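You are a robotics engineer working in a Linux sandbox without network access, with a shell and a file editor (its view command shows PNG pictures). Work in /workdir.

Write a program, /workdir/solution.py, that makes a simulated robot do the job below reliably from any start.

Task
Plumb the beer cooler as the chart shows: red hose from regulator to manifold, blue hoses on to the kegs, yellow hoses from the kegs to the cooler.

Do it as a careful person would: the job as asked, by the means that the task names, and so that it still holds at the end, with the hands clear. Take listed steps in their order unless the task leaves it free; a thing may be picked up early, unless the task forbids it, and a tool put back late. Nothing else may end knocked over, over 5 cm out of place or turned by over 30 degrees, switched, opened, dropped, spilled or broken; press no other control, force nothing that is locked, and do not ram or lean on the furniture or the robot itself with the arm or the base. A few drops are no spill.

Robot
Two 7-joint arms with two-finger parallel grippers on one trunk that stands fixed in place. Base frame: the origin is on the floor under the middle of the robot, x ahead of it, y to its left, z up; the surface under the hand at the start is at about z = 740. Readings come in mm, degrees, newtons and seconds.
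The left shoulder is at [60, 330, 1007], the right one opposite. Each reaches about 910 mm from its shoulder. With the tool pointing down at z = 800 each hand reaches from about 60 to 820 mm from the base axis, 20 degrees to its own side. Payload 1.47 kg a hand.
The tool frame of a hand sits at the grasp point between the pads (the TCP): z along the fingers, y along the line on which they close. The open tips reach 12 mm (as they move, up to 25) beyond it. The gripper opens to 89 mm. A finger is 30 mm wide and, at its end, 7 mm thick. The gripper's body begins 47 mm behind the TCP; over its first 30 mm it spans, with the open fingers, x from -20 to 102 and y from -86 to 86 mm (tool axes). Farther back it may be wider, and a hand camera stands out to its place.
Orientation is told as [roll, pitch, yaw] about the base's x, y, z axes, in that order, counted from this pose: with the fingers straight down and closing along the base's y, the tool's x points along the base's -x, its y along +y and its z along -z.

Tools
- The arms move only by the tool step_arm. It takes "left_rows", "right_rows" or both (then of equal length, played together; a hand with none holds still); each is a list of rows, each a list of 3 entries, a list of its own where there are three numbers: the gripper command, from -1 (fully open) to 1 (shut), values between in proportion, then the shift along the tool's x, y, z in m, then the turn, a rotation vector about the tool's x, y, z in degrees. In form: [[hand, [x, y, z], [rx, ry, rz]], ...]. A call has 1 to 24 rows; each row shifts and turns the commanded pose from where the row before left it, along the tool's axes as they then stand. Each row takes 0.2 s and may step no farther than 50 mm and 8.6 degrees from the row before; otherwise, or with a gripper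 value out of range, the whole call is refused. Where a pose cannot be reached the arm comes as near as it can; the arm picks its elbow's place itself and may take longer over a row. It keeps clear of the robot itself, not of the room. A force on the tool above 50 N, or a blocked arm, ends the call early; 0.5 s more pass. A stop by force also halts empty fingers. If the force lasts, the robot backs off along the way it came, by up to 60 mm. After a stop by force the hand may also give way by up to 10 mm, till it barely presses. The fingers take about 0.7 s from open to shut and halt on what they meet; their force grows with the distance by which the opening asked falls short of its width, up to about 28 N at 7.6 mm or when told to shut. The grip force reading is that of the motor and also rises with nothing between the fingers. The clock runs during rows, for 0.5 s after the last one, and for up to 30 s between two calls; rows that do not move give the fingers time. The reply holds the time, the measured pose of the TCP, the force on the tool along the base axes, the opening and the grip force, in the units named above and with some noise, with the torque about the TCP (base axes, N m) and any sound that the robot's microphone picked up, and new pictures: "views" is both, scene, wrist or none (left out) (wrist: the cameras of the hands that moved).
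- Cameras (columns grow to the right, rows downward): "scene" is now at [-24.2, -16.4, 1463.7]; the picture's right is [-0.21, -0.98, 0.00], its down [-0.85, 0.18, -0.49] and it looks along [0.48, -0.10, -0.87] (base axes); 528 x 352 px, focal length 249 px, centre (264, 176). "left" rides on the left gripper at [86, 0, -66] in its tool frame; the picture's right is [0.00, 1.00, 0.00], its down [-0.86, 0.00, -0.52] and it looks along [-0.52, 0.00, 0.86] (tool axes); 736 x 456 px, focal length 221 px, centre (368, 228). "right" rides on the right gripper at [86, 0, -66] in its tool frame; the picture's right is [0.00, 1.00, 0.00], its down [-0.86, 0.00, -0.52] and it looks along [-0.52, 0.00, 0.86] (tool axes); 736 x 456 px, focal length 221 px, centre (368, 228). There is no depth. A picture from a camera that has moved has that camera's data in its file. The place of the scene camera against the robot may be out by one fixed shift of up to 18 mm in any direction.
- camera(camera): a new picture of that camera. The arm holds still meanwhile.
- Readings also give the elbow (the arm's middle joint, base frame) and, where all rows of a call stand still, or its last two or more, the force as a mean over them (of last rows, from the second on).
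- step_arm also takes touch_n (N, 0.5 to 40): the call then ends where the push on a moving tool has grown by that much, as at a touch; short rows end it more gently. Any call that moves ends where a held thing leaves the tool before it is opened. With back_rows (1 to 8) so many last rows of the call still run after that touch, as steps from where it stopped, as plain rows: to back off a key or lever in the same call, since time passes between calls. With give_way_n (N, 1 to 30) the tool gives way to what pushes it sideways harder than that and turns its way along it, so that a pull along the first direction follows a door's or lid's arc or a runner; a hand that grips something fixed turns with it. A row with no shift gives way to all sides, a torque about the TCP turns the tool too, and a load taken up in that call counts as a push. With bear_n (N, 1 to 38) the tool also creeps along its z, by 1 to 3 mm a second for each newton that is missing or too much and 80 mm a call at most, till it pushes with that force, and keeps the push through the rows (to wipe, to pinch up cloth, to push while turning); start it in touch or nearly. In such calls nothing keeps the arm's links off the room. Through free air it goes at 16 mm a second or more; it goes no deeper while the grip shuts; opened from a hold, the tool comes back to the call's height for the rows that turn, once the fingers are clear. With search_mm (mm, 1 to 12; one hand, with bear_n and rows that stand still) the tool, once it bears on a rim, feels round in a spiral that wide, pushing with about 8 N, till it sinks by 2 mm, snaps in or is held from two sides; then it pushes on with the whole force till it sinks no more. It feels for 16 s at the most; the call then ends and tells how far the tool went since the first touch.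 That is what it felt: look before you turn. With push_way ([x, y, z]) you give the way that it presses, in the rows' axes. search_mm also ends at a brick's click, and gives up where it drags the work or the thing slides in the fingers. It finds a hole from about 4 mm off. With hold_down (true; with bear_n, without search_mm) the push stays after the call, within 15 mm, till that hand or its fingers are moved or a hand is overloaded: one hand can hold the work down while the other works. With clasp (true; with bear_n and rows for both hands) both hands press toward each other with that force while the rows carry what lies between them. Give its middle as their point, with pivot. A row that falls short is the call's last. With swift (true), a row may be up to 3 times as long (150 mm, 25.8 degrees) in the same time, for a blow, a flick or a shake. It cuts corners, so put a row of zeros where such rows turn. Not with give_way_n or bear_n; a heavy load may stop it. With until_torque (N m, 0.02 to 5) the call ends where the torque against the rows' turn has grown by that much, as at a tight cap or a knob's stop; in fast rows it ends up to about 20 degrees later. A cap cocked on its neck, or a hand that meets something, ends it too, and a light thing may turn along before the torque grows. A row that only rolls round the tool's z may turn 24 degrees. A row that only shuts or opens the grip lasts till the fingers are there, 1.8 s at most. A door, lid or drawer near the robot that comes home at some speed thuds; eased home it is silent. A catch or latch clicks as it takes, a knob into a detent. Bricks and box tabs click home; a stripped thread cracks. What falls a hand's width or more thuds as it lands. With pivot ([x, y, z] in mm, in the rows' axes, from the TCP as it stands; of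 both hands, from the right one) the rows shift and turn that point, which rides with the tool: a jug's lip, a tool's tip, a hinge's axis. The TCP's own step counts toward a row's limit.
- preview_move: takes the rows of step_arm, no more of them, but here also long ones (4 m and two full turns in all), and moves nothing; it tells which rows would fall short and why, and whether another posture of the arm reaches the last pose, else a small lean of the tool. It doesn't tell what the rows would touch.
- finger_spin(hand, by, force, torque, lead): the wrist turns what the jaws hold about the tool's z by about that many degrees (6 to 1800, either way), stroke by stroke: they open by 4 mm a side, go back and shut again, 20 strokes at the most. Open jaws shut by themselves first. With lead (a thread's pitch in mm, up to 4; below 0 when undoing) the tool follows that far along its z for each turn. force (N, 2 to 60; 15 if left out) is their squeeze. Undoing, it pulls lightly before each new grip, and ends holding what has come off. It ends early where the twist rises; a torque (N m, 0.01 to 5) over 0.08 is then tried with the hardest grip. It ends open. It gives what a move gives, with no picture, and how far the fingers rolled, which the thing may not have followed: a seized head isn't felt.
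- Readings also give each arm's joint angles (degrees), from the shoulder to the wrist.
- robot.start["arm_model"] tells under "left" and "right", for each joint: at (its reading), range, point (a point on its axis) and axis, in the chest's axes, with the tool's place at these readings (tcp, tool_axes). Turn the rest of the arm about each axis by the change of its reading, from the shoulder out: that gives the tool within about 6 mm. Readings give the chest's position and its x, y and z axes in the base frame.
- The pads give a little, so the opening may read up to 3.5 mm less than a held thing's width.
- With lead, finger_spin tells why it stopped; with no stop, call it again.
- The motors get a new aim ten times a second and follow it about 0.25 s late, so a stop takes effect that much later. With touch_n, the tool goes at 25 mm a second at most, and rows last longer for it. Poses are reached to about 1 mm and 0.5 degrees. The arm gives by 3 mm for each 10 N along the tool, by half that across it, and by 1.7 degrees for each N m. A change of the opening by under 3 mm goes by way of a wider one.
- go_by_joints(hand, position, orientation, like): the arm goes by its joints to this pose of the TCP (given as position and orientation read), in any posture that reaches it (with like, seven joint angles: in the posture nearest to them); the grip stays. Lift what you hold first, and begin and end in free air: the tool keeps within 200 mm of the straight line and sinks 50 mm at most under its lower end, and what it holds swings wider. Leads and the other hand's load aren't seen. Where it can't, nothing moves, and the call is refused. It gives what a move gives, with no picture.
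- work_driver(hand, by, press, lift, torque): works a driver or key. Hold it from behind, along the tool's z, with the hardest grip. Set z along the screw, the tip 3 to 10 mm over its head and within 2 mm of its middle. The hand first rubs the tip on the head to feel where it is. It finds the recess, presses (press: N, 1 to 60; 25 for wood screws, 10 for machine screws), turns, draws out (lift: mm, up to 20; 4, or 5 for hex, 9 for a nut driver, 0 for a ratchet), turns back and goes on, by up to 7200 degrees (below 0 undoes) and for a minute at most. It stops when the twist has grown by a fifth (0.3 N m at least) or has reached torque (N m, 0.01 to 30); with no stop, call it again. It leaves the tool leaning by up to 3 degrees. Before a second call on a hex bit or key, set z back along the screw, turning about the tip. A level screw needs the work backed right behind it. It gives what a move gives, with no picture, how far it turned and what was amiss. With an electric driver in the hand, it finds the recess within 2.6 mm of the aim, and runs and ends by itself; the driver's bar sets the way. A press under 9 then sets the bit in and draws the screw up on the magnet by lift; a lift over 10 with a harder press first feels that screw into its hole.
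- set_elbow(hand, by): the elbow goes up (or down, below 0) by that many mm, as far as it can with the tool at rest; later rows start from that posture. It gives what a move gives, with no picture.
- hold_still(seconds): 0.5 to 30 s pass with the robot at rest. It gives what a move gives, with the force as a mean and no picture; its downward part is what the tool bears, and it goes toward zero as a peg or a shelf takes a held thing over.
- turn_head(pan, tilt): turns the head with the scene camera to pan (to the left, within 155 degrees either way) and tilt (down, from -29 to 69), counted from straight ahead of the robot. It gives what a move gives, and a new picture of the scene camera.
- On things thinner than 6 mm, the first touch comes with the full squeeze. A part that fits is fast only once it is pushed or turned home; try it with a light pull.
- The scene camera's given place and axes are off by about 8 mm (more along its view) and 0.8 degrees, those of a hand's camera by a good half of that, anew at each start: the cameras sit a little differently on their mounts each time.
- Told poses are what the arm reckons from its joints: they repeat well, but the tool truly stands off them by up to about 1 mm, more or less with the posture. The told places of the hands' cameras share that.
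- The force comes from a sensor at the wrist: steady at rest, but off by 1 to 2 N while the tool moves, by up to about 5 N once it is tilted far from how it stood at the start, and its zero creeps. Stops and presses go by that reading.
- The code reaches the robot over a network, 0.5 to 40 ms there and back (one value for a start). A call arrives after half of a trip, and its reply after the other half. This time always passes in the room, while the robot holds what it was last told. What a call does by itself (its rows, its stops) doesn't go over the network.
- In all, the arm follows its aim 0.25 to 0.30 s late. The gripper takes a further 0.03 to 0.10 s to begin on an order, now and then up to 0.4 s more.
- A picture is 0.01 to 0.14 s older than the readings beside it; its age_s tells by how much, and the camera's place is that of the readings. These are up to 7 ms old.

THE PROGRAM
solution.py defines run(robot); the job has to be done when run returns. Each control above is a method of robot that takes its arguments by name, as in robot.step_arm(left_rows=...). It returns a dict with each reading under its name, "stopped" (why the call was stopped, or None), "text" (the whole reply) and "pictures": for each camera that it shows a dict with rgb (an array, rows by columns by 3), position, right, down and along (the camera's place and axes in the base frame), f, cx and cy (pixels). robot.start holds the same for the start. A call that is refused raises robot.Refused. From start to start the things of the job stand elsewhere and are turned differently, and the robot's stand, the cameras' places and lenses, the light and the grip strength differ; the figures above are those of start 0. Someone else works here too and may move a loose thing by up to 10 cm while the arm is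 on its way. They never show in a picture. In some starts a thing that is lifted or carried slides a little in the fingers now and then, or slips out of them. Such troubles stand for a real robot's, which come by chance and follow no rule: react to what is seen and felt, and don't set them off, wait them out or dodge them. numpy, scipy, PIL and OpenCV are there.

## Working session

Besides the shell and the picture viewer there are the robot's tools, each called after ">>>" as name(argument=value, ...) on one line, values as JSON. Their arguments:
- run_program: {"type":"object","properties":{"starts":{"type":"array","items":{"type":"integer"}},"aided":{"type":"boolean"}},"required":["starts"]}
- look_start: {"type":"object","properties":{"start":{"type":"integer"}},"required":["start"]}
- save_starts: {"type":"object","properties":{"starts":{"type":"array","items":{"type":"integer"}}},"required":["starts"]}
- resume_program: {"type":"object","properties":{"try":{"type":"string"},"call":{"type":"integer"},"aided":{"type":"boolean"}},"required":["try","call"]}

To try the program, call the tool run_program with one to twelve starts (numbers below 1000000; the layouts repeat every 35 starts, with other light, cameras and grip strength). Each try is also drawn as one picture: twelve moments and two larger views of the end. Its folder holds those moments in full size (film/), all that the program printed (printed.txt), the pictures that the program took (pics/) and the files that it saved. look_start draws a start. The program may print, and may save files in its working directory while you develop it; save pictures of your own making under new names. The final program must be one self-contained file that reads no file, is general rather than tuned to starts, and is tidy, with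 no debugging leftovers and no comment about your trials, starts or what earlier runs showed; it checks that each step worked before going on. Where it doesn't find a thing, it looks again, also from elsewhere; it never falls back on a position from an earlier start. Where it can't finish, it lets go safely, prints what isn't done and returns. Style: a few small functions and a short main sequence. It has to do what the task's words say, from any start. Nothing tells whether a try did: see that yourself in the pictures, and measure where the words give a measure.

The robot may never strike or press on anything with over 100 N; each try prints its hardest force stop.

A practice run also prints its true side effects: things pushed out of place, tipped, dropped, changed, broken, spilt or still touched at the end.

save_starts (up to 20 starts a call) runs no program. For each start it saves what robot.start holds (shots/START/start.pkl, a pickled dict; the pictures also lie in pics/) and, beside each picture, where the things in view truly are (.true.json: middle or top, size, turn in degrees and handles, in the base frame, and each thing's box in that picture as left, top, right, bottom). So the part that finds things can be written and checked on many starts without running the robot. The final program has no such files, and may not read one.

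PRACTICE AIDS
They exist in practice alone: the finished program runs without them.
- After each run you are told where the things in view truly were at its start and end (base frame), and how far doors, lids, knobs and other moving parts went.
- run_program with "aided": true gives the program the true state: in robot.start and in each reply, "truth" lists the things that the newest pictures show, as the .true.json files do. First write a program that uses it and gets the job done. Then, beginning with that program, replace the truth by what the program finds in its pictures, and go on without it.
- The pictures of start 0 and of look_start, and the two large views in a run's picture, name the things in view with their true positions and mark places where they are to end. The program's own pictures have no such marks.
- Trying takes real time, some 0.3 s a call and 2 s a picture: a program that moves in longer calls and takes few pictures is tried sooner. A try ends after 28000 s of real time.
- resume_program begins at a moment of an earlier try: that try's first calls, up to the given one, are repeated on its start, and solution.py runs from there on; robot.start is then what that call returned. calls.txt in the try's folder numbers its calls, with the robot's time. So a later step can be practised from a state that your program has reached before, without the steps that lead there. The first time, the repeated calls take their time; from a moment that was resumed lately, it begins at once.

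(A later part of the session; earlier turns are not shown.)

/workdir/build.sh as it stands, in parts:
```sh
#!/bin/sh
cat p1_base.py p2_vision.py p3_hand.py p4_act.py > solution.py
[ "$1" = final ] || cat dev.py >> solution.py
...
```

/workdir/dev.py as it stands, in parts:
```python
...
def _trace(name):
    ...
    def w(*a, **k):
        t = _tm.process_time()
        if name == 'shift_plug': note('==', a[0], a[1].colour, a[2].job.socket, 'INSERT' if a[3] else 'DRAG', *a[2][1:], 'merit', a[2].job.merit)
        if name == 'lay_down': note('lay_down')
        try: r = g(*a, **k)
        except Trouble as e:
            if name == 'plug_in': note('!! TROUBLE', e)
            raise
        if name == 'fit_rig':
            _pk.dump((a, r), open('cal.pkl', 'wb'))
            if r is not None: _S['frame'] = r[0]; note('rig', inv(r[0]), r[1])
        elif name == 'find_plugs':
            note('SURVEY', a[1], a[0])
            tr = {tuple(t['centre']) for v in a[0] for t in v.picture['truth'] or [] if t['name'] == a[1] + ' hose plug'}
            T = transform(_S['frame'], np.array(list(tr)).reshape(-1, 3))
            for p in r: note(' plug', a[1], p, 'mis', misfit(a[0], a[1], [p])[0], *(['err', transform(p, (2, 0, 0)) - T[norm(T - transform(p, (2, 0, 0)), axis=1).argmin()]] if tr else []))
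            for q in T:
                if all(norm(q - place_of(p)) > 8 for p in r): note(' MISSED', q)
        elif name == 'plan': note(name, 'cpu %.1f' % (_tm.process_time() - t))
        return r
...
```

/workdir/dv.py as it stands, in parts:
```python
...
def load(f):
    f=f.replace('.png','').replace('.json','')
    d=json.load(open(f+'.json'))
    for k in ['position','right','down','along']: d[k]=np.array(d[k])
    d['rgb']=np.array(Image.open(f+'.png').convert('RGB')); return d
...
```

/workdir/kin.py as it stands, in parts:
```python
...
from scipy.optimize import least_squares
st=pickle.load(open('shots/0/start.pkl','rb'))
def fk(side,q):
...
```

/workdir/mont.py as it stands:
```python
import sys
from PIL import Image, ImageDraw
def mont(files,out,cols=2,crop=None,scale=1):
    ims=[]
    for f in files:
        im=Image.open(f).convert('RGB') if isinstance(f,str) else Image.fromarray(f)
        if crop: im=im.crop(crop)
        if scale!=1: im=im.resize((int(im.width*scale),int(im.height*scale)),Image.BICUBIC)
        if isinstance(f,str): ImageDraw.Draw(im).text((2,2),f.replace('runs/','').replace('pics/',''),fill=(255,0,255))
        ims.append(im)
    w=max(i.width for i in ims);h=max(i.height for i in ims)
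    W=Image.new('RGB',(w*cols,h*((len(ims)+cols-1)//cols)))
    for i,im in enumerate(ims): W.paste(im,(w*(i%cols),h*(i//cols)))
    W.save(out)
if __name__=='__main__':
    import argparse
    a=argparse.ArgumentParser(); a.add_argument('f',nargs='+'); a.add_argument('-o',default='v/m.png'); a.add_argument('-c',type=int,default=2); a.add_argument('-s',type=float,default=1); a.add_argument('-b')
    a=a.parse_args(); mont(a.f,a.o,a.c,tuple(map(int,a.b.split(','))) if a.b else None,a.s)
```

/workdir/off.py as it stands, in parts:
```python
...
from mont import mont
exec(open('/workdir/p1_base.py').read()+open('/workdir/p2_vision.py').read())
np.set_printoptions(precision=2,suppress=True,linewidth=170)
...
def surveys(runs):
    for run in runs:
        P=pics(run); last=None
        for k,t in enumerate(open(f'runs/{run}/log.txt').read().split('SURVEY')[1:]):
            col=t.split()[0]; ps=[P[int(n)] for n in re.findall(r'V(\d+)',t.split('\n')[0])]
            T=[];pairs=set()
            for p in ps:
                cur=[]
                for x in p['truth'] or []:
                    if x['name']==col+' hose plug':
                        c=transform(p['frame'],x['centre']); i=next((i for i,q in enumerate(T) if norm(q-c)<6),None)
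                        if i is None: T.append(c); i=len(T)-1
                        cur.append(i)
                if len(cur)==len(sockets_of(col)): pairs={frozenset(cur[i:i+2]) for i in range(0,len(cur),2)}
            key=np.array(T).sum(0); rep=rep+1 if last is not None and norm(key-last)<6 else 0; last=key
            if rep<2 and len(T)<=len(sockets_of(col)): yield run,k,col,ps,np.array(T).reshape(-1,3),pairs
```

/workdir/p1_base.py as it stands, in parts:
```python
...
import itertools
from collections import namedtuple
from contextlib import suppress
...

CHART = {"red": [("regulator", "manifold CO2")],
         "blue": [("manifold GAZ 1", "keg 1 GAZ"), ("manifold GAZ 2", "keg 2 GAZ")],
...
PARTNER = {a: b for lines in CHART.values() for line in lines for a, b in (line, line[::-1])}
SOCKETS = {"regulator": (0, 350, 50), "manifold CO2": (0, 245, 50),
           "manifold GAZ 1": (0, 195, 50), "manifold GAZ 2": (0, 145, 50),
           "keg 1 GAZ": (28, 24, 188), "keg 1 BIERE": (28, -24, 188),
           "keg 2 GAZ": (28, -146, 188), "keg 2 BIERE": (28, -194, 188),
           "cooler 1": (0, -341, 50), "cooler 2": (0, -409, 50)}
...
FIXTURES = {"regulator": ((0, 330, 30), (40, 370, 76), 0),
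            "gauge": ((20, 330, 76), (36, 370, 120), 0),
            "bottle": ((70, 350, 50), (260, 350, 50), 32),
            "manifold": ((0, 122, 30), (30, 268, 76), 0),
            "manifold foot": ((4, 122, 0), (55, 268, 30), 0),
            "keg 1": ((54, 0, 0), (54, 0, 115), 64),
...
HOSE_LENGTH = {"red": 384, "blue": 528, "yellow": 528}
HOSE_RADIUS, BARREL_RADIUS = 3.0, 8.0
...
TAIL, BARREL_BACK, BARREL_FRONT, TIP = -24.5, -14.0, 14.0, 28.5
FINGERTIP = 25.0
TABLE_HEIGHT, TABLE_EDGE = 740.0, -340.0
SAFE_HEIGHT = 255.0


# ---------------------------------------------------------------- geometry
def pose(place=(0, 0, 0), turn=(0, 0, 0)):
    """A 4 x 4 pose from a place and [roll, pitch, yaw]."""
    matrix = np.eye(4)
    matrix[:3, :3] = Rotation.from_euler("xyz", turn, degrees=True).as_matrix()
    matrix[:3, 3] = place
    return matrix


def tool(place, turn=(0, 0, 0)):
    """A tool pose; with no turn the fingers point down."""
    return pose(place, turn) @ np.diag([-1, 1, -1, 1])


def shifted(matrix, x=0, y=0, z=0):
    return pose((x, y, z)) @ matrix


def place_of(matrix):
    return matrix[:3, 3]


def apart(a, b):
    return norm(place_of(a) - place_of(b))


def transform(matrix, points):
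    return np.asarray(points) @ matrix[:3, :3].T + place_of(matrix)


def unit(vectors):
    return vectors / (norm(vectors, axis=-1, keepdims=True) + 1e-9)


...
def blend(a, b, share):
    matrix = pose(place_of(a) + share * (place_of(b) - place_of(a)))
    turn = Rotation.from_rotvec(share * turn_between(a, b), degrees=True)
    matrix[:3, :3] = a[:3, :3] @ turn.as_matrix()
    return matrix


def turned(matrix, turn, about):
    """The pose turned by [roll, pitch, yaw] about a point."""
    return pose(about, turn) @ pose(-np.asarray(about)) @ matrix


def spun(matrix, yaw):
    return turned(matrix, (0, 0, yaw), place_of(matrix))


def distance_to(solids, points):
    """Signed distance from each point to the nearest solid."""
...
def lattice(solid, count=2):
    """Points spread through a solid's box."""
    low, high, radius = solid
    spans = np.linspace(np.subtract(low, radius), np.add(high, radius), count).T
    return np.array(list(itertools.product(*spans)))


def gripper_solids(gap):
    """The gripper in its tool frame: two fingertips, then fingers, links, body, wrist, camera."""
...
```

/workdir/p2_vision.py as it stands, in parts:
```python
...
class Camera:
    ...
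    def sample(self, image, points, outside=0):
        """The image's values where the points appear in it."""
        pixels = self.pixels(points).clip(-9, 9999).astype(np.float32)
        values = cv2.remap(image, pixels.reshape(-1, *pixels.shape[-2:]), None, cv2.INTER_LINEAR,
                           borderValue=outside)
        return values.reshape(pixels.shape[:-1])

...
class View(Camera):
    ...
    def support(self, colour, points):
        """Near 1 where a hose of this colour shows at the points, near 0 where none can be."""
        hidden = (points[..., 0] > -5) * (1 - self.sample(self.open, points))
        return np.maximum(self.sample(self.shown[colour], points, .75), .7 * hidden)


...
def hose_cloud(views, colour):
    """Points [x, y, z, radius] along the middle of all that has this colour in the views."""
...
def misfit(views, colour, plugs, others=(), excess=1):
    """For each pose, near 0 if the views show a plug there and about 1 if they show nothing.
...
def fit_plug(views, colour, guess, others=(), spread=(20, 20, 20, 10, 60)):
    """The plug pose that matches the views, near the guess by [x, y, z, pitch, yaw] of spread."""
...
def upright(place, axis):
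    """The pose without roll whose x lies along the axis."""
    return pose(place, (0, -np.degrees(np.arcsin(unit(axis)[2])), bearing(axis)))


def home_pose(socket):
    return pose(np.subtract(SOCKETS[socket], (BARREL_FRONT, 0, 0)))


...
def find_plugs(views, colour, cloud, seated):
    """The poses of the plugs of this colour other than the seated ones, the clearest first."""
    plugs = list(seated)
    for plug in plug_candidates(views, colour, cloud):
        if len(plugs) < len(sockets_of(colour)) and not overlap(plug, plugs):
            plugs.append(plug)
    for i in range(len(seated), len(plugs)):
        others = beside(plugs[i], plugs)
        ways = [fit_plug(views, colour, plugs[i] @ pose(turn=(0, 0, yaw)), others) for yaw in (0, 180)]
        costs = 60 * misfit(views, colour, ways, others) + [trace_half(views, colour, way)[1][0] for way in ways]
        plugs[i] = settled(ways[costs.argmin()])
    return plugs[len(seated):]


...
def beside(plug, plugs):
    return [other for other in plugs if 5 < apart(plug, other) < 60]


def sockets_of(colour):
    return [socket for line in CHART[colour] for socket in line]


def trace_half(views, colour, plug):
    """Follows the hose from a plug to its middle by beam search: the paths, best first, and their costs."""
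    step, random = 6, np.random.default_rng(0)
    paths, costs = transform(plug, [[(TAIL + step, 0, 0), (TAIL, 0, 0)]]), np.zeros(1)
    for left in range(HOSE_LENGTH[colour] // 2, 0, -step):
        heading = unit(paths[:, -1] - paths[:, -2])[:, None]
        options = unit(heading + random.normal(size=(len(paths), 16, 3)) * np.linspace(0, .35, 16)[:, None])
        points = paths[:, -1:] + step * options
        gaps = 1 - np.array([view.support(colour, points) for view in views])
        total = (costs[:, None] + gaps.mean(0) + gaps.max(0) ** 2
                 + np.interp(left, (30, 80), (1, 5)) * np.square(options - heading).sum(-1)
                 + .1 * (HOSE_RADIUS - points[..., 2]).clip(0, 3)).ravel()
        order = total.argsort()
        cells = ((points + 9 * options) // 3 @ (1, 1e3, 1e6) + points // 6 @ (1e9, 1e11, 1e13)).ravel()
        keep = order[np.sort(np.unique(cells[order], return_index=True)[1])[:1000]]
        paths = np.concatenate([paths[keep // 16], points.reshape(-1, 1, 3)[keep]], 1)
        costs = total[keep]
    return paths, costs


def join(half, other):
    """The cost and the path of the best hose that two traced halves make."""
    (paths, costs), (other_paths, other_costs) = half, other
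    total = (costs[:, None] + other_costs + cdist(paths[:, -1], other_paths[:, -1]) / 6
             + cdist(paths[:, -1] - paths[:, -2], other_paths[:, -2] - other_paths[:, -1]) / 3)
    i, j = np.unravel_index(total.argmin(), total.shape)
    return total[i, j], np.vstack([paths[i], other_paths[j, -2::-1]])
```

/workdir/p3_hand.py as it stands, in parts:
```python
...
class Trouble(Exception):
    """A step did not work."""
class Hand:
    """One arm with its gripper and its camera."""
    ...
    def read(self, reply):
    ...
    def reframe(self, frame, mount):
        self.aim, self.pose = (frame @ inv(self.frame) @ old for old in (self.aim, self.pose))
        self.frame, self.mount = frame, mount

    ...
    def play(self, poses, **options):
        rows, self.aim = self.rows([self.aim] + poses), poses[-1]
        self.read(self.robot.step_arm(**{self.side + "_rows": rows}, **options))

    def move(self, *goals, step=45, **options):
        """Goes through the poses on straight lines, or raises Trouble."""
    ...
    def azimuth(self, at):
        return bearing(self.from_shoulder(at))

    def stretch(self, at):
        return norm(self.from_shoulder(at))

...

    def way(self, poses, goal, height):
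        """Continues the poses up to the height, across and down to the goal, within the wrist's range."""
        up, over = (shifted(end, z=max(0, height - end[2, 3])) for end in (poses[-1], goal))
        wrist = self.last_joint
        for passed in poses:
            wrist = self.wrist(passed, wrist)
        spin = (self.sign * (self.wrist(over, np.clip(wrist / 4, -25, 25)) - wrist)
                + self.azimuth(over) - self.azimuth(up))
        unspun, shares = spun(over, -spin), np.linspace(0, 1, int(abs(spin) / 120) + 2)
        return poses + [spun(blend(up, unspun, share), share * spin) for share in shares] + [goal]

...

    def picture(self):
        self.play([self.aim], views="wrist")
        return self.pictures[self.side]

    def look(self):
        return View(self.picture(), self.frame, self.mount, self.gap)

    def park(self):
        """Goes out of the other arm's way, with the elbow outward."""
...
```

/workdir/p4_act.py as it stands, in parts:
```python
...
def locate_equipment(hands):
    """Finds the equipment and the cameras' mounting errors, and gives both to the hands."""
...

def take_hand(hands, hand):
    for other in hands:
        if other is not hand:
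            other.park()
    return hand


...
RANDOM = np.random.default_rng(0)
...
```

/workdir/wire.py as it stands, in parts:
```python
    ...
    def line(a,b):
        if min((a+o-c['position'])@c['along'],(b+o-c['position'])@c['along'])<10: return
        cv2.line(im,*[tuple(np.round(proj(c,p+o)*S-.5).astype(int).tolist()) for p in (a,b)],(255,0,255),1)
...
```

View /workdir/v/m.png

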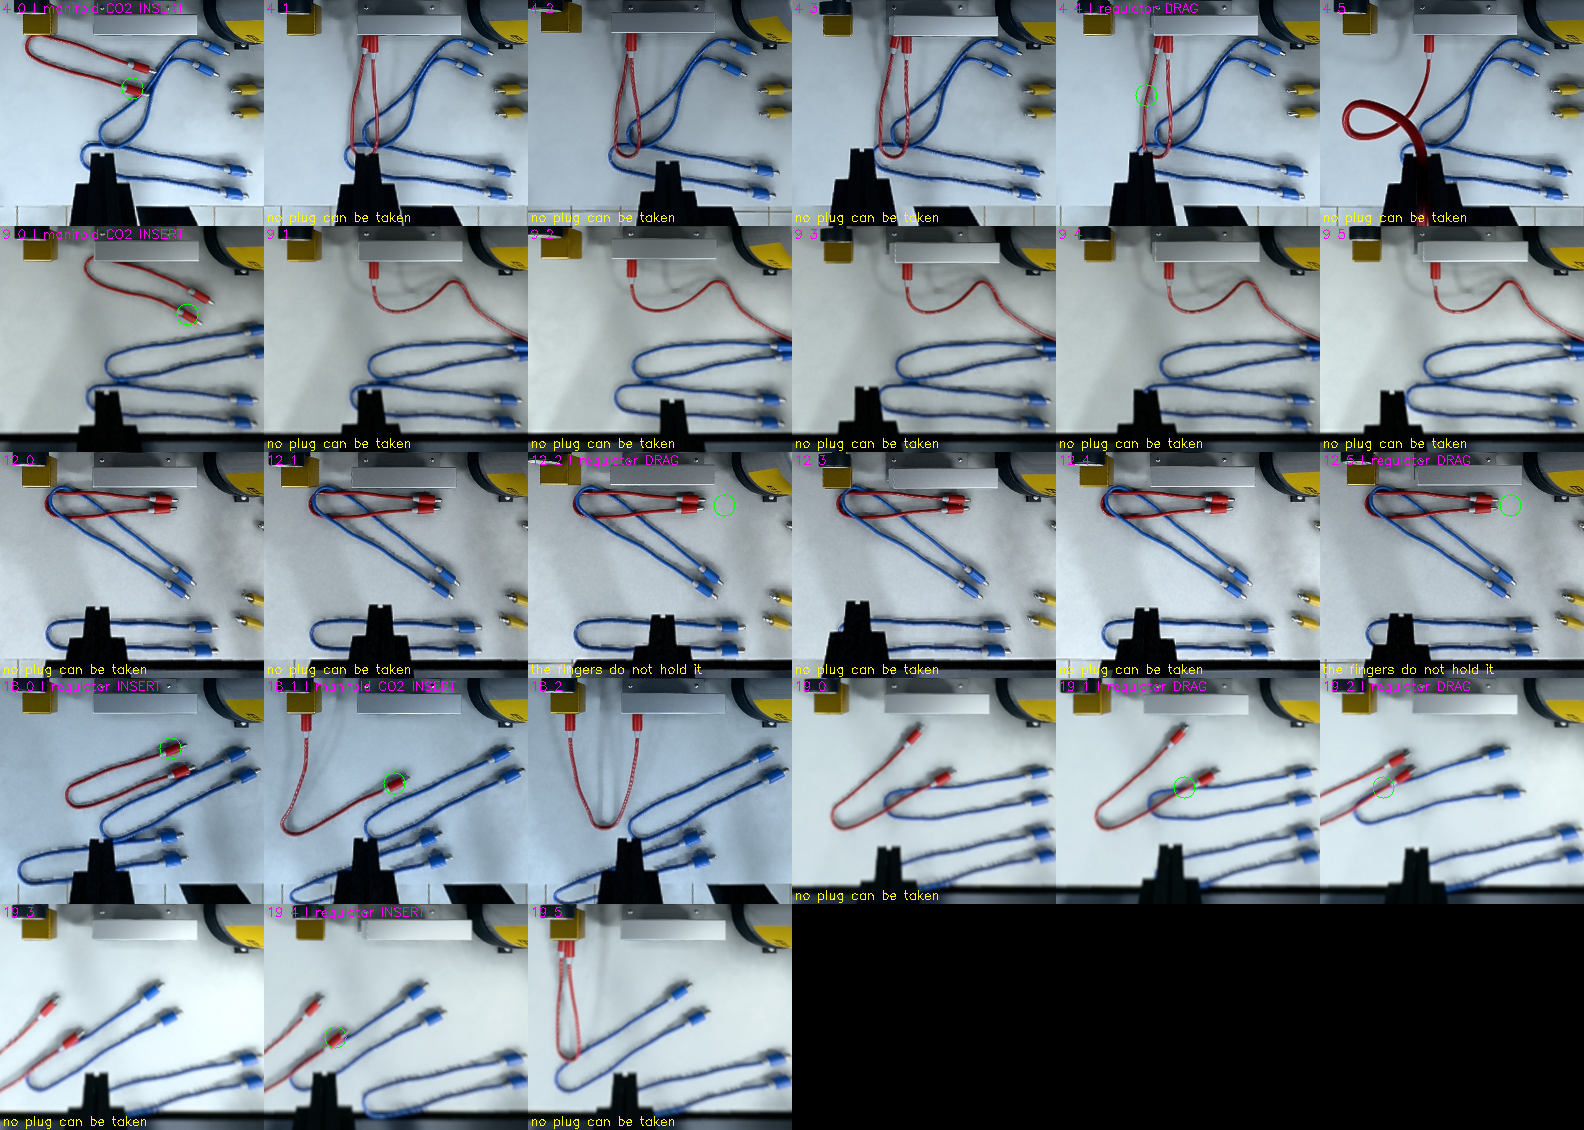

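```bash
cd /workdir && cp p4_act.py /tmp/p4_old.py && python3 - <<'E'
s=open('p1_base.py').read()
i=s.index('CHART = {'); j=s.index('PARTNER')
s=s[:i]+'''# The lines of the chart, in the order in which they and their ends are plugged.
CHART = {"red": [("regulator", "manifold CO2")],
         "blue": [("manifold GAZ 2", "keg 2 GAZ"), ("manifold GAZ 1", "keg 1 GAZ")],
         "yellow": [("cooler 1", "keg 1 BIERE"), ("cooler 2", "keg 2 BIERE")]}
'''+s[j:]
s=s.replace("SAFE_HEIGHT = 255.0\n","SAFE_HEIGHT = 255.0\nRANDOM = np.random.default_rng(0)\n")
s=s.replace('''def place_of(matrix):''','''def raised(matrix, height):
    return shifted(matrix, z=max(0, height - matrix[2, 3]))


def place_of(matrix):''')
open('p1_base.py','w').write(s)

s=open('p2_vision.py').read()
i=s.index('def trace_half'); j=s.index('def join')
s=s[:i]+'''def trace(views, colour, plug, share=.5):
    """Follows a share of the hose from a plug by beam search: the paths, best first, and their costs.

    The hose may bend sharply only near its middle.
    """
    step, length = 6, HOSE_LENGTH[colour]
    paths, costs = transform(plug, [[(TAIL + step, 0, 0), (TAIL, 0, 0)]]), np.zeros(1)
    for gone in np.arange(0, share * length, step):
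        heading = unit(paths[:, -1] - paths[:, -2])[:, None]
        options = unit(heading + RANDOM.normal(size=(len(paths), 16, 3)) * np.linspace(0, .35, 16)[:, None])
        points = paths[:, -1:] + step * options
        gaps = 1 - np.array([view.support(colour, points) for view in views])
        bends = np.interp(abs(gone - length / 2), (30, 80), (1, 5)) * np.square(options - heading).sum(-1)
        sunk = .1 * (HOSE_RADIUS - points[..., 2]).clip(0, 3)
        total = (costs[:, None] + gaps.mean(0) + gaps.max(0) ** 2 + bends + sunk).ravel()
        cells = ((points + 9 * options) // 3 @ (1, 1e3, 1e6) + points // 6 @ (1e9, 1e11, 1e13)).ravel()
        order = total.argsort()
        keep = order[np.sort(np.unique(cells[order], return_index=True)[1])[:1000]]
        paths = np.concatenate([paths[keep // 16], points.reshape(-1, 1, 3)[keep]], 1)
        costs = total[keep]
    return paths, costs


'''+s[j:]
s=s.replace('trace_half','trace')
open('p2_vision.py','w').write(s)
s=open('t_pair.py').read().replace('trace_half','trace'); open('t_pair.py','w').write(s)

s=open('p3_hand.py').read()
i=s.index('    def way('); j=s.index('    def picture')
s=s[:i]+'''    def way(self, goal):
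        """Poses that lead up, across and down to the goal, turning within the wrist's range."""
        up, over = raised(self.aim, SAFE_HEIGHT), raised(goal, SAFE_HEIGHT)
        wrist = self.wrist(up, self.last_joint)
        spin = (self.sign * (self.wrist(over, np.clip(wrist / 4, -15, 15)) - wrist)
                + self.azimuth(over) - self.azimuth(up))
        unspun, shares = spun(over, -spin), np.linspace(0, 1, int(abs(spin) / 120) + 2)
        return [spun(blend(up, unspun, share), share * spin) for share in shares] + [goal]

    def travel(self, goal):
        self.move(*self.way(goal))

    def reaches(self, poses):
        """Whether the arm can go through the poses without twisting itself up."""
        wrist = self.last_joint
        for passed in poses:
            wrist = self.wrist(passed, wrist)
            if abs(wrist) > 212:
                return False
        rows = self.rows([self.aim] + poses)
        return "fall short" not in self.robot.preview_move(**{self.side + "_rows": rows})["text"]

'''+s[j:]
open('p3_hand.py','w').write(s)

s=open('p4_act.py').read()
i=s.index('def take_hand')
s=s[:i]+'''def survey(hands, colour, offset):
    """Four views from above of the part of the table where the hoses of this colour lie."""
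    for hand in hands:
        hand.park()
    hand, middle, views = hands[colour == "yellow"], {"red": 180, "blue": 70, "yellow": -210}[colour], []
    for x, y, pitch in ((-70, 80, 0), (-195, 130, 15), (-195, -60, 15), (-70, -130, 0)):
        hand.travel(tool((x, middle + offset + y * hand.sign, SAFE_HEIGHT), (0, pitch, 180)))
        views.append(hand.look())
    return views


def pairings(items):
    if not items:
        yield []
    for other in items[1:]:
        for rest in pairings([item for item in items[1:] if item != other]):
            yield [(items[0], other)] + rest


# A plug (None if it is hidden), the socket that it belongs in and the path of its hose.
Job = namedtuple("Job", "plug socket path")


class Scene:
    """What a survey shows of the hoses of one colour."""

    def __init__(self, views, colour, snapped):
        self.views, self.colour = views, colour
        clouds = {name: hose_cloud(views, name) for name in CHART}
        self.cloud = np.vstack(list(clouds.values()))
        self.seated = [socket for socket in sockets_of(colour) if socket in snapped and self.holds(socket)]
        self.empty = [socket for socket in sockets_of(colour) if socket not in self.seated]
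        self.loose = find_plugs(views, colour, clouds[colour], [*map(home_pose, self.seated)])
        self.solids = [*FIXTURES.values()] + [
            (*transform(home_pose(socket), [(TAIL, 0, 0), (0, 0, 0)]), BARREL_RADIUS)
            for socket in snapped if socket not in self.empty]

    def holds(self, socket):
        """Whether a plug is seen to sit home in the socket."""
        plug = fit_plug(self.views, self.colour, home_pose(socket), spread=(5, .5, .2, 1, 1))
        note(' holds', socket, inv(home_pose(socket)) @ plug, misfit(self.views, self.colour, [plug], excess=0))
        return (misfit(self.views, self.colour, [plug], excess=0)[0] < .4
                and home_pose(socket)[0, 3] - plug[0, 3] < 3.5)

    def pairs(self, doubt):
        """The hoses as (end, other end, path); an end is a socket, a loose plug or None if hidden."""
        plugs, count = [*map(home_pose, self.seated), *self.loose], len(sockets_of(self.colour))
        ends = self.seated + self.loose + [None] * count
        halves = [trace(self.views, self.colour, plug) for plug in plugs]
        costs, paths = defaultdict(lambda: 45), {}
        for i, j in itertools.combinations(range(len(plugs)), 2):
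            cost, paths[i, j] = join(halves[i], halves[j])
            if j < len(self.seated):
                likely = PARTNER[ends[i]] == ends[j]
            else:
                likely = apart(plugs[i], plugs[j]) < 55 and plugs[i][:3, 0] @ plugs[j][:3, 0] > .9
            costs[i, j] = min(cost, 60) - 8 * likely
        options = sorted((sum(costs[pair] for pair in pairs), pairs) for pairs in pairings([*range(count)]))
        note(' costs', {p: round(c) for p, c in costs.items()}, options[0][1])
        if len(self.seated) % 2 and options[1:] and options[1][0] - options[0][0] < doubt:
            raise Trouble("the hoses cannot be told apart")
        return [(ends[i], ends[j], paths[i, j] if j < len(plugs) else trace(self.views, self.colour, plugs[i], 1)[0][0])
                for i, j in options[0][1] if i < len(plugs)]

    def jobs(self, doubt):
        """For each unfinished hose its possible next jobs: a begun hose first, then the hindmost."""
        free = [line[0] for line in CHART[self.colour] if {*line} <= {*self.empty}]
        begun, fresh = [], []
        for end, other, path in self.pairs(doubt):
            if not isinstance(end, str) and free:
                fresh.append([Job(end, free[0], path), Job(other, free[0], path[::-1])])
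            elif isinstance(end, str) and not isinstance(other, str) and PARTNER[end] in self.empty:
                begun.append([Job(other, PARTNER[end], path[::-1])])
        return begun + sorted(fresh, key=lambda jobs: -sum(job.path[0, 0] for job in jobs))

    def clear_of_solids(self, at, opening):
        points = np.vstack([lattice(solid, 7) for solid in gripper_solids(opening)])
        return distance_to(self.solids, transform(at, points)).min() > 2

    def room(self, grasp):
        """The distance from the gripper to other hoses: those beside the grasp and those above it."""
        own = [((TAIL - 10, 0, 0), (BARREL_FRONT + 8, 0, 0), grasp.width / 2 + 3)]
        others = self.cloud[distance_to(own, transform(inv(grasp.target), self.cloud[:, :3])) > 0]
        local = transform(inv(grasp.target @ grasp.hold), others[:, :3])
        room = distance_to(gripper_solids(grasp.opening), local) - others[:, 3].clip(0, BARREL_RADIUS)
        low = local[:, 2] > -25
        return room[low].min(initial=20), np.sort([*room[~low], 20, 20, 20])[2]


# ---------------------------------------------------------------- choosing a grasp

# The target is the plug or a piece of its hose, and hold is the tool's pose in the target's frame.
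Grasp = namedtuple("Grasp", "job target width hold opening")


def plug_grasps(job):
    leans = {(0, 0, 0): 18.5, (0, -15, 0): 21.5, (14, 0, 0): 21.5, (-14, 0, 0): 21.5}
    return [Grasp(job, job.plug, 2 * BARREL_RADIUS, pose((-6, 0, 0), lean) @ tool((0, 0, height), (0, 0, flip)), opening)
            for lean, height in leans.items() for flip in (180, 0) for opening in (28, 22) if job.plug is not None]


def hose_grasps(scene, job):
    grasps = []
    for i in range(4, len(job.path) // 2 + 2):
        piece = job.path[i - 2:i + 3]
        shown = np.mean([view.support(scene.colour, piece) for view in scene.views])
        if shown > .8 and abs(piece[0, 2] - piece[-1, 2]) < 12 and piece[2, 2] > -3:
            spot = raised(upright(piece.mean(0), (piece[0] - piece[-1]) * (1, 1, 0)), HOSE_RADIUS)
            grasps += [Grasp(job, spot, 2 * HOSE_RADIUS, tool((0, 0, FINGERTIP - min(spot[2, 3], 9)), (0, 0, flip)), opening)
                       for flip in (180, 0) for opening in (20, 12)]
    return grasps


def uncurled(job):
    """Whether the hose will bend toward its other socket. Plugged in against its bend, it curls."""
    bend = np.cross(job.path, np.roll(job.path, -1, 0))[:, 2].sum()
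    return bend * (SOCKETS[job.socket][1] - SOCKETS[PARTNER[job.socket]][1]) > 0


def hover(grasp):
    """The tool pose from which the target is looked at closely."""
    return grasp.target @ grasp.hold @ pose((-15, 0, -70))


def ranked(scene, grasps, misses):
    """The grasps that have room, the best first."""
    scored = []
    for grasp in grasps:
        low, high = scene.room(grasp)
        missed = sum(apart(miss, grasp.target) < 15 for miss in misses)
        score = (min(low, 4) + min(high, 15) / 8 + grasp.opening / 8 + 4 * uncurled(grasp.job) + grasp.hold[0, 0] / 2
                 - 8 * norm(grasp.hold[:2, 2]) - norm(place_of(grasp.target) - grasp.job.path[0]) / 30 - 3 * missed)
        if low > -1 and high > 4 and missed < 2:
            scored.append((score, grasp, low, high))
    for score, grasp, low, high in sorted(scored, key=lambda entry: -entry[0]):
        if all(scene.clear_of_solids(at, grasp.opening) for at in (grasp.target @ grasp.hold, hover(grasp))):
            note('  option', grasp.target @ grasp.hold, grasp.opening, low, high, score)
            yield grasp


def seat(grasp):
    """The tool's pose when the held plug is home."""
    roll = np.degrees(np.arcsin(grasp.hold[1, 2]))
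    return home_pose(grasp.job.socket) @ pose(turn=(-roll, 0, 0)) @ grasp.hold


def way_out(at):
    """Poses that lift what is held at this tool pose, first drawing it back if it is at a socket."""
    at_socket = any(norm(place_of(at) - np.add(place, (-25, 0, 18))) < 15 for place in SOCKETS.values())
    free = shifted(at, x=-25 * at_socket)
    return [free, free @ pose((0, 0, -30))]


def way_to_socket(scene, grasp):
    """Poses from the grasp to a place before the socket, round the equipment and over the hoses.

    A hose's first plug goes high, so that the bend swings clear of what lies on the table.
    """
    poses, goal = way_out(grasp.target @ grasp.hold), shifted(seat(grasp), x=-45, z=35)
    ends = [shifted(end, x=min(0, -115 - end[0, 3])) for end in (poses[-1], goal)]
    passed = cdist(scene.cloud[:, :2], np.linspace(ends[0][:2, 3], ends[1][:2, 3], 20)).min(1) < 50
    top = scene.cloud[passed, 2].max(initial=135 * (PARTNER[grasp.job.socket] in scene.empty))
    return [*poses, ends[0], *(raised(end, top + 45) for end in ends), ends[1], goal]


def free_spot(scene, grasp):
    """The tool pose from which the held hose is let down so that its plug lies in the open."""
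    path, at = grasp.job.path, grasp.target @ grasp.hold
    leg = np.vstack([path[0] + np.outer((5, 3, 1), path[0] - path[1]), path[:len(path) // 2]])
    others = scene.cloud[cdist(scene.cloud[:, :3], leg).min(1) > 9]
    moves = np.array([pose((x, y, 0)) @ turned(np.eye(4), (0, 0, yaw), place_of(at))
                      for x, y, yaw in RANDOM.normal(size=(3000, 3)) * (70, 70, 25)])
    marks = np.array([leg[1], place_of(at), transform(at, (85, 0, 0)), leg[-1]])
    plug, grip, camera, bend = moved = np.stack([transform(move, marks) for move in moves], 1)

    def room(points, others):
        gaps = cdist(points[:, :2], others[:, :2]) - (others[:, 2] - 25).clip(0, 45)
        return gaps.min(1, initial=40)

    def outside(points, margin):
        return distance_to([((TABLE_EDGE + 80, -350, -99), (-110, 400, 999), margin)], points).clip(0)

    score = (room(plug, others) + room(grip, others) / 2 + room(camera, others[others[:, 2] > 60]).clip(None, 0)
             - outside(plug, 0) - outside(grip, 30) - outside(camera, 80) - outside(bend, 70) / 2
             - (.08, 0, .04, .15) @ norm(moved - marks[:, None], axis=2))
    return shifted(moves[score.argmax()] @ at, z=38 - grasp.target[2, 3])


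def able_hand(hands, grasp, way):
    """A hand that can make the grasp and go on along the way, or None."""
    stops = [grasp.target @ grasp.hold, *way]
    for hand in sorted(hands, key=lambda hand: max(map(hand.stretch, stops))):
        if all(180 < hand.stretch(stop) < 700 for stop in stops):
            hands[hand is hands[0]].park()
            if hand.reaches(hand.way(stops[0]) + way):
                return hand
    return None


def plan(hands, scene, hoses, misses):
    """The next hand, grasp and free spot; the spot is None if the plug can go straight to its socket."""
    for jobs in hoses:
        grasps = [grasp for job in jobs for grasp in plug_grasps(job)]
        for grasp in ranked(scene, grasps, misses):
            way = way_to_socket(scene, grasp) + [seat(grasp)]
            if all(scene.clear_of_solids(at, 28) for at in way[-2:]) and (hand := able_hand(hands, grasp, way)):
                return hand, grasp, None
        grasps += [grasp for job in jobs for grasp in hose_grasps(scene, job)]
        for grasp in ranked(scene, grasps, misses):
            spot = free_spot(scene, grasp)
            if scene.clear_of_solids(spot, 40) and (hand := able_hand(hands, grasp, [spot])):
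                return hand, grasp, spot
    raise Trouble("no plug can be taken")


# ---------------------------------------------------------------- handling a plug

def sight_plug(view, scene, plug):
    """The plug's pose by a close look, which also tells whether it has been moved."""
    others = beside(plug, scene.loose)
    seen = fit_plug([view], scene.colour, plug, others, spread=(10, 10, .2, 1, 30))
    note('close', misfit([view], scene.colour, [seen], others), misfit([view], scene.colour, [seen], excess=0), 'moved', inv(plug) @ seen)
    if misfit([view], scene.colour, [seen], excess=0)[0] > .35 or apart(seen, plug) > 8:
        raise Trouble("the plug is no longer there")
    return seen if misfit([view], scene.colour, [seen], others)[0] < .25 else plug


def sight_hose(view, scene, spot):
    """The pose of a piece of hose by a close look, which also tells whether it has been moved."""
    strip = np.array([(x, y, 0) for x in range(-12, 13, 3) for y in (-3, -1.5, 0, 1.5, 3)])
    guesses = [spot @ pose((0, y, 0), (0, 0, yaw)) for y in np.arange(-5, 5.1, .5) for yaw in range(-16, 17, 4)]
    shown = view.sample(view.tint[scene.colour], np.array([transform(guess, strip) for guess in guesses])).mean(1)
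    note('close', shown.max(), 'moved', inv(spot) @ guesses[shown.argmax()])
    if shown.max() < .5:
        raise Trouble("the hose is no longer there")
    return guesses[shown.argmax()]


def feel(hand, *goals, force=6):
    """Goes through the poses until it meets resistance, and tells how far from the last it ended."""
    with suppress(Trouble):
        hand.move(*goals, step=5, touch_n=force)
    return apart(hand.pose, goals[-1])


def check_held(hand, grasp):
    if not grasp.width - 4 < hand.gap < 2 * BARREL_RADIUS + 2:
        raise Trouble("the fingers do not hold it")


def pick(hand, scene, grasp):
    hand.travel(hover(grasp))
    sight = sight_plug if grasp.target is grasp.job.plug else sight_hose
    at = sight(hand.look(), scene, grasp.target) @ grasp.hold
    hand.move(at @ pose((0, 0, -26)), touch_n=10)
    hand.grip(grasp.opening)
    if feel(hand, at) > 3.5:
        raise Trouble("something is under the fingers")
    hand.grip(0)
    check_held(hand, grasp)


def push(hand, poses, **options):
    hand.play(poses, bear_n=20, push_way=hand.aim[0, :3].tolist(), **options)


def insert(hand, colour, grasp):
    """Pushes the held plug into its socket until it snaps, rocking it if it sticks."""
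    check_held(hand, grasp)
    view, mouth, home = hand.look(), SOCKETS[grasp.job.socket], home_pose(grasp.job.socket)
    plug = fit_plug([view], colour, view.tool @ inv(seat(grasp)) @ home, spread=(5, .3, 1, 2, .3))
    goal = home @ inv(plug) @ view.tool
    note('in hand', misfit([view], colour, [plug]), inv(home) @ seat(grasp) @ inv(view.tool) @ plug)
    hand.move(turned(shifted(goal, x=BARREL_FRONT - TIP - 5), (0, -2, 0), mouth), touch_n=10)
    hand.sounds = ""
    push(hand, [hand.aim] * 4, search_mm=6)
    for turn in ((0, -5, 0), (0, 0, 4), (0, 10, 0)):
        if "snap" not in hand.sounds:
            note('wiggle', turn, inv(goal) @ hand.pose)
            push(hand, [turned(hand.aim, np.multiply(turn, np.sin(phase)), mouth)
                        for phase in np.linspace(0, 2 * np.pi, 17)])
    note('depth', place_of(hand.pose) - place_of(goal))
    if "snap" not in hand.sounds:
        hand.move(shifted(hand.aim, x=-40), step=10)
        raise Trouble("the plug did not snap in")


def lay_down(hand, spot):
    """Takes what the hand holds to the spot, as far as the hose allows, and lets it down."""
    way = way_out(hand.aim)
    feel(hand, *way, raised(spot, way[-1][2, 3]), force=8)
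    feel(hand, shifted(hand.aim, z=spot[2, 3] - 29 - hand.aim[2, 3]))


def let_go(hand, opening):
    """Opens the fingers and rises, backing out from under a hose that catches on the camera."""
    hand.grip(opening)
    if feel(hand, hand.aim @ pose((0, 0, -60)), force=8) > 10:
        feel(hand, hand.aim @ pose((0, 0, 10)), hand.aim @ pose((-100, 0, 10)), force=8)
    hand.move(raised(hand.aim, SAFE_HEIGHT))


def shift_plug(scene, hand, grasp, spot):
    """Takes the plug to its socket or to the spot. The hand ends empty whatever happens."""
    try:
        pick(hand, scene, grasp)
        if spot is not None:
            return lay_down(hand, spot)
        try:
            hand.move(*way_to_socket(scene, grasp), step=25)
            insert(hand, scene.colour, grasp)
        except Trouble:
            if hand.gap > 2:
                lay_down(hand, free_spot(scene, grasp))
            raise
    finally:
        let_go(hand, max(grasp.opening, grasp.width + 12))


def connect(hands, colour, snapped):
    """Plugs in what is missing of one colour, keeping the set of filled sockets up to date.

    Returns whether all was right at the first look.
    """
    misses, failures = [], 0
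    for attempt in itertools.count():
        try:
            scene = Scene(survey(hands, colour, RANDOM.uniform(-70, 70) * (failures > 0)), colour, snapped)
            if not scene.empty or attempt >= 4 + 3 * len(sockets_of(colour)) or failures > 5:
                return attempt, scene.empty
            hand, grasp, spot = plan(hands, scene, scene.jobs(6 - 2 * failures)[:1 + failures // 2], misses)
            misses.append(grasp.target)
            shift_plug(scene, hand, grasp, spot)
            if spot is None:
                snapped.add(grasp.job.socket)
                misses, failures = [], 0
        except Trouble as trouble:
            note("!! TROUBLE", colour, trouble)
            print(f"{colour} hose: {trouble}"[:45])
            failures += 1


def run(robot):
    hands, snapped = [Hand(robot, "left"), Hand(robot, "right")], set()
    locate_equipment(hands)
    results = [connect(hands, colour, snapped) for colour in CHART]
    for hand in hands:
        hand.park()
    print("not done:", results)
'''
open('p4_act.py','w').write(s)
s=open('dev.py').read()
s=s.replace("note('==', a[0], a[1].colour, a[2].job.socket, 'INSERT' if a[3] else 'DRAG', *a[2][1:], 'merit', a[2].job.merit)","note('==', a[1], a[0].colour, a[2].job.socket, 'INSERT' if a[3] is None else 'DRAG', *a[2][1:], 'uncurled', uncurled(a[2].job), a[3])")
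s=s.replace("if all(norm(q - place_of(p)) > 8 for p in r)","if all(norm(q - place_of(p)) > 8 for p in r + a[3])")
open('dev.py','w').write(s)
s=open('p1_base.py').read().replace("from collections import namedtuple","from collections import defaultdict, namedtuple"); open('p1_base.py','w').write(s)
E
./build.sh && cat > t_plan.py <<'E'
from off import *
from multiprocessing import Pool
cv2.setNumThreads(1)
exec(open('p3_hand.py').read()+open('p4_act.py').read())
V=len(sys.argv)>2 and sys.argv[2].isdigit() and len(sys.argv)==3
def note(*a):
    if V: print(*[place_of(x) if isinstance(x,np.ndarray) and x.shape==(4,4) else x for x in a])
from story import top
class R:
    start=pickle.load(open('shots/0/start.pkl','rb'))
    def preview_move(s,**k): return {'text':''}
Hand.park=lambda s:None
def one(a):
    run,k,col,ps,T,pairs=a; vs=[view(p) for p in ps]; t=time.time()
    hands=[Hand(R(),s) for s in ('left','right')]
    for h in hands: h.aim=tool((290,480*h.sign,1030),(0,0,180)); h.last_joint=20; h.reframe(ps[0]['frame'],np.eye(4))
    L=open(f'runs/{run}/log.txt').read().split('SURVEY')[:k+1]
    sc=Scene(vs,col,{m[1] for t_ in L if 'HEARD snap' in t_ and (m:=re.search(r'\n== \w+ \w+ (.*?) INSERT',t_))})
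    s=.55; y1=120 if col=='yellow' else 440; im=top(vs[0],y1=y1,y0=y1-600,x0=-360,x1=80,s=s).copy(); px=lambda p:(int((y1-p[1])*s),int((80-p[0])*s))
    try:
        h,g,spot=plan(hands,sc,sc.jobs(6)[:1],[]); lab=f'{h.side[0]} {g.job.socket} {g.opening} {uncurled(g.job)}'
        cv2.polylines(im,[np.array([px(p) for p in g.job.path])],False,(255,255,255),1)
        for at,c in ((g.target@g.hold,(0,255,0)),(spot,(255,0,255))):
            if at is not None: cv2.circle(im,px(place_of(at)),6,c,1); cv2.line(im,px(place_of(at)),px(transform(at,(50,0,0))),c,1)
    except Trouble as e: lab=str(e)
    cv2.putText(im,f'{run[9:]} {k} {lab} {time.time()-t:.0f}s',(2,12),0,.42,(255,0,255),1)
    return im,'True' in lab and spot is None
S=list(surveys([os.path.basename(d) for d in sorted(glob.glob('runs/'+sys.argv[1]+('' if sys.argv[2:] else '*')))]))
if sys.argv[2:]: S=[x for x in S if str(x[1]) in sys.argv[2:]]
else: S=[x for x,y in zip(S,[None]+S) if y is None or x[4].shape!=y[4].shape or norm(x[4].sum(0)-y[4].sum(0))>6]
Rs=Pool(2).map(one,S,1); print(len(Rs)); mont([im for im,plain in Rs if not plain or sys.argv[2:]][:30],'v/m.png',5 if len(Rs)>4 else len(Rs))
E
time OMP_NUM_THREADS=1 python3 t_plan.py 009
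```

```text
69
real	3m32.412s
user	6m54.653s
sys	0m1.035s
```

View /workdir/v/m.png

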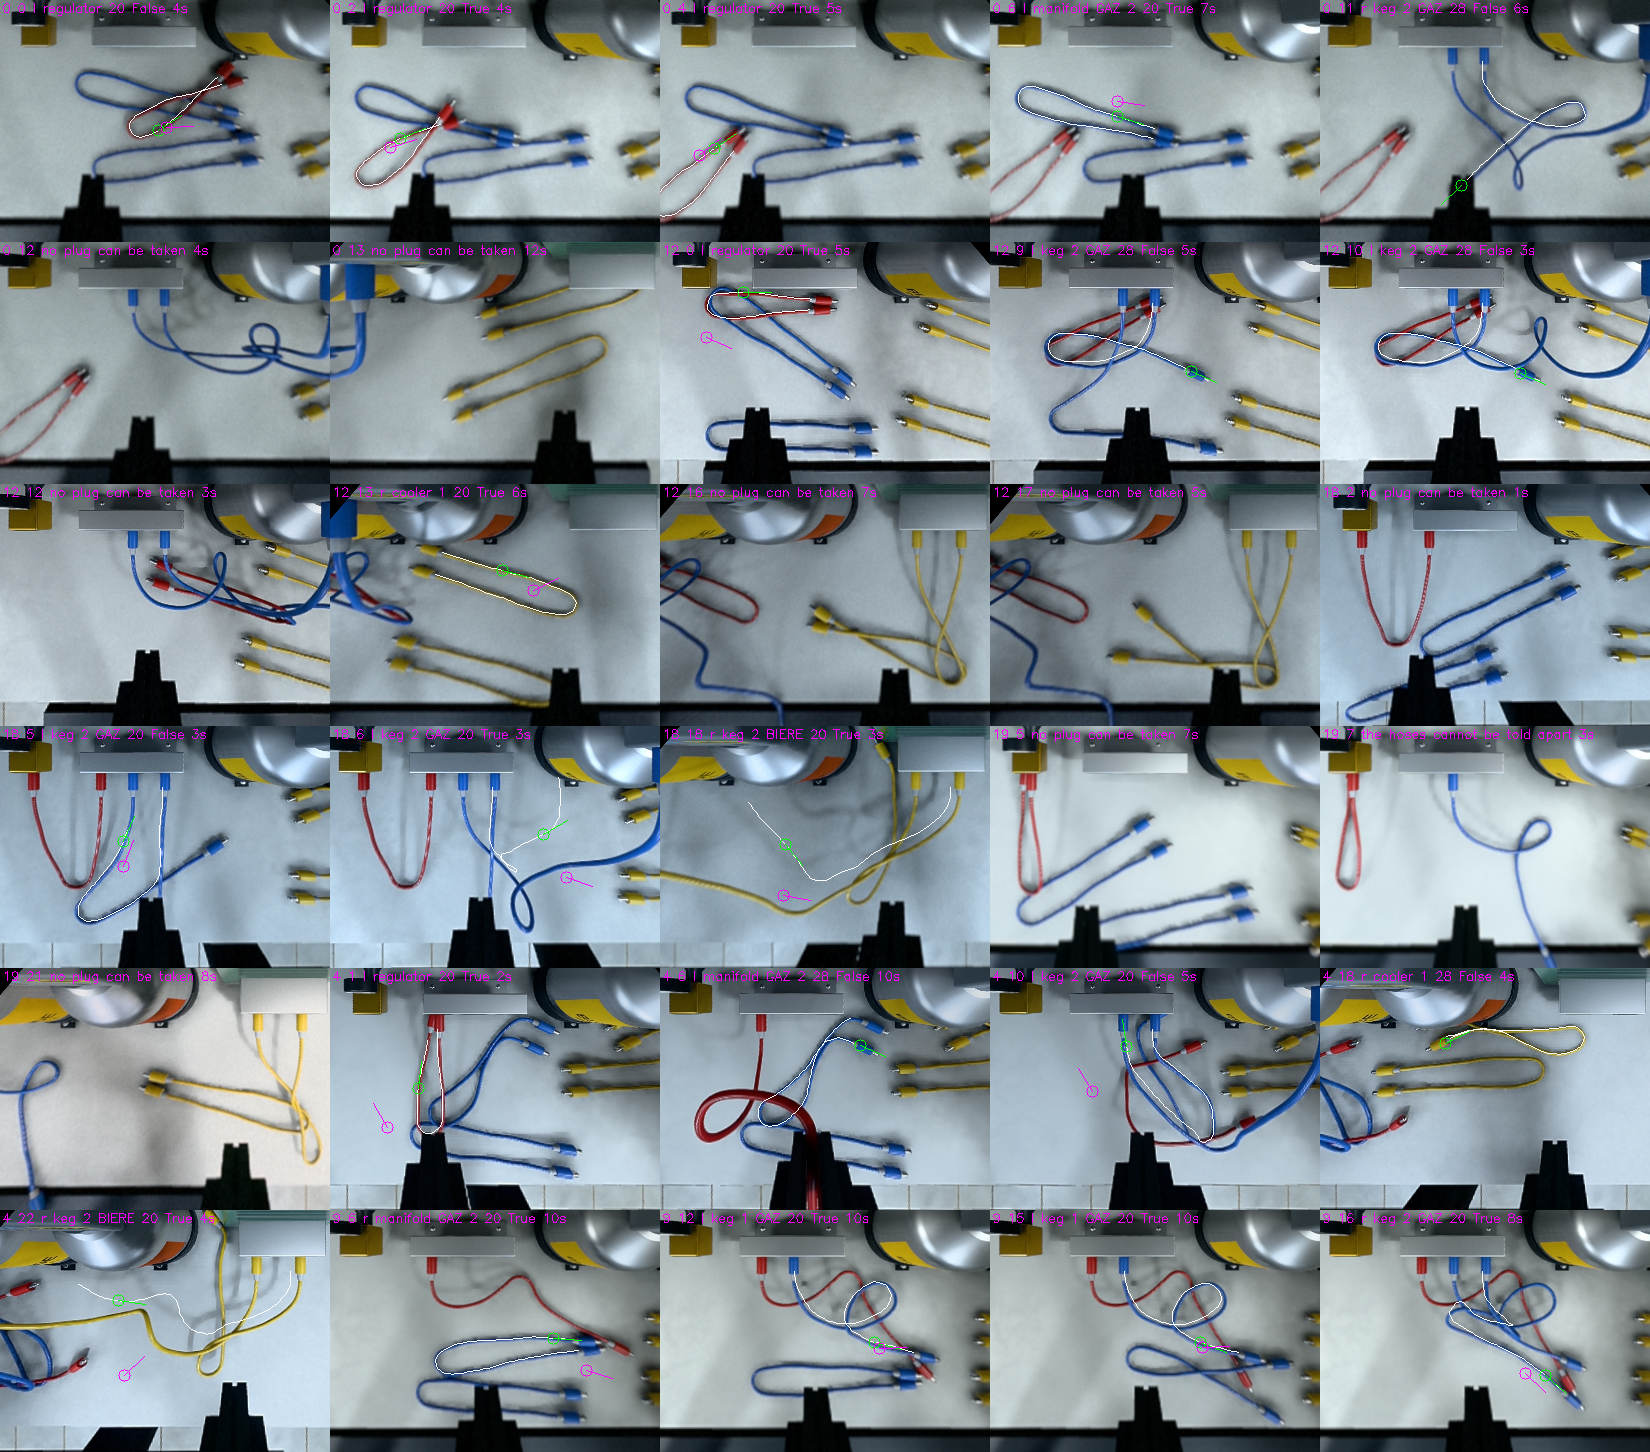

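```bash
cd /workdir && cat > /tmp/a.py <<'E'
import sys; sys.path.insert(0,'/workdir')
from off import *
exec(open('p3_hand.py').read()+open('p4_act.py').read())
note=lambda *a:None
for r,kk,sn in (('009_start0',13,set()),('009_start19',5,{'regulator'}),('009_start0',0,set())):
  for run,k,col,ps,T,pairs in surveys([r]):
    if k==kk:
        sc=Scene([view(p) for p in ps],col,sn); print(sc.seated,[place_of(p).round() for p in sc.loose])
        for job in sc.jobs(0)[0]:
            print(job.socket,job.path[::12].round().tolist())
            for g in plug_grasps(job)[1:4:2]+hose_grasps(sc,job)[1::16]:
                print('  ',place_of(g.target).round(),g.opening,np.round(sc.room(g)),sc.clear_of_solids(g.target@g.hold,g.opening))
E
python3 /tmp/a.py
```

```text
[] [array([-193., -114.,    8.]), array([-232., -130.,    8.]), array([ -48., -173.,    8.])]
cooler 1 [[-42.0, -190.0, 8.0], [-22.0, -259.0, 9.0], [5.0, -326.0, 9.0], [42.0, -388.0, 9.0], [88.0, -442.0, 8.0], [142.0, -490.0, 7.0], [196.0, -538.0, 6.0], [249.0, -586.0, 4.0]]
   [ -48. -173.    8.] 22 [  9. -16.] False
   [ -48. -173.    8.] 22 [  9. -16.] False
   [ -17. -270.    9.] 12 [  2. -27.] True
   [  -8. -293.    9.] 12 [  1. -19.] False
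   [   0. -315.    9.] 12 [ 1. -9.] False
cooler 1 [[272.0, -606.0, 4.0], [218.0, -558.0, 5.0], [164.0, -510.0, 7.0], [110.0, -462.0, 8.0], [59.0, -413.0, 9.0], [20.0, -352.0, 9.0], [-11.0, -287.0, 9.0], [-33.0, -219.0, 9.0]]
['regulator'] [array([-16., 364.,  25.])]
manifold CO2 [[-12.0, 346.0, 19.0], [42.0, 342.0, 50.0], [96.0, 357.0, 94.0], [-208.0, 348.0, 17.0], [-138.0, 344.0, 33.0], [-68.0, 350.0, 48.0]]
   [-16. 364.  25.] 22 [-5. 20.] False
   [-16. 364.  25.] 22 [-5. 20.] False
[] [array([-47.,  32.,   9.]), array([-68.,  19.,   8.])]
regulator [[-60.0, 45.0, 11.0], [-110.0, 97.0, 12.0], [-156.0, 152.0, 9.0], [-140.0, 202.0, 3.0], [-105.0, 140.0, 9.0], [-84.0, 71.0, 8.0]]
   [-47.  32.   9.] 22 [-3. 20.] False
   [-47.  32.   9.] 22 [-3. 20.] False
   [-77.  62.  12.] 12 [-6. 20.] False
   [-93.  80.  12.] 12 [-6. 20.] True
   [-110.   97.   12.] 12 [-6. 20.] True
   [-127.  114.   12.] 12 [-5. 20.] True
   [-143.  132.   11.] 12 [-4. 20.] True
   [-156.  152.    9.] 12 [ 1. 20.] True
   [-165.  174.    9.] 12 [-0. 20.] True
   [-163.  196.    6.] 12 [-2. 20.] True
regulator [[-74.0, 37.0, 8.0], [-95.0, 105.0, 9.0], [-120.0, 172.0, 6.0], [-168.0, 185.0, 8.0], [-135.0, 123.0, 11.0], [-85.0, 71.0, 12.0]]
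   [-68.  19.   8.] 22 [-6. 20.] True
   [-68.  19.   8.] 22 [-6. 20.] True
   [-80.  60.   8.] 12 [-6. 20.] True
   [-88.  83.   8.] 12 [-6. 20.] True
   [-95. 106.   9.] 12 [-5. 20.] True
   [-101.  129.    9.] 12 [-6. 20.] True
   [-110.  151.    8.] 12 [-6. 20.] True
   [-120.  172.    6.] 12 [-6. 20.] True
   [-132.  193.    4.] 12 [-6. 20.] True
   [-153.  202.    4.] 12 [-1. 20.] True
```

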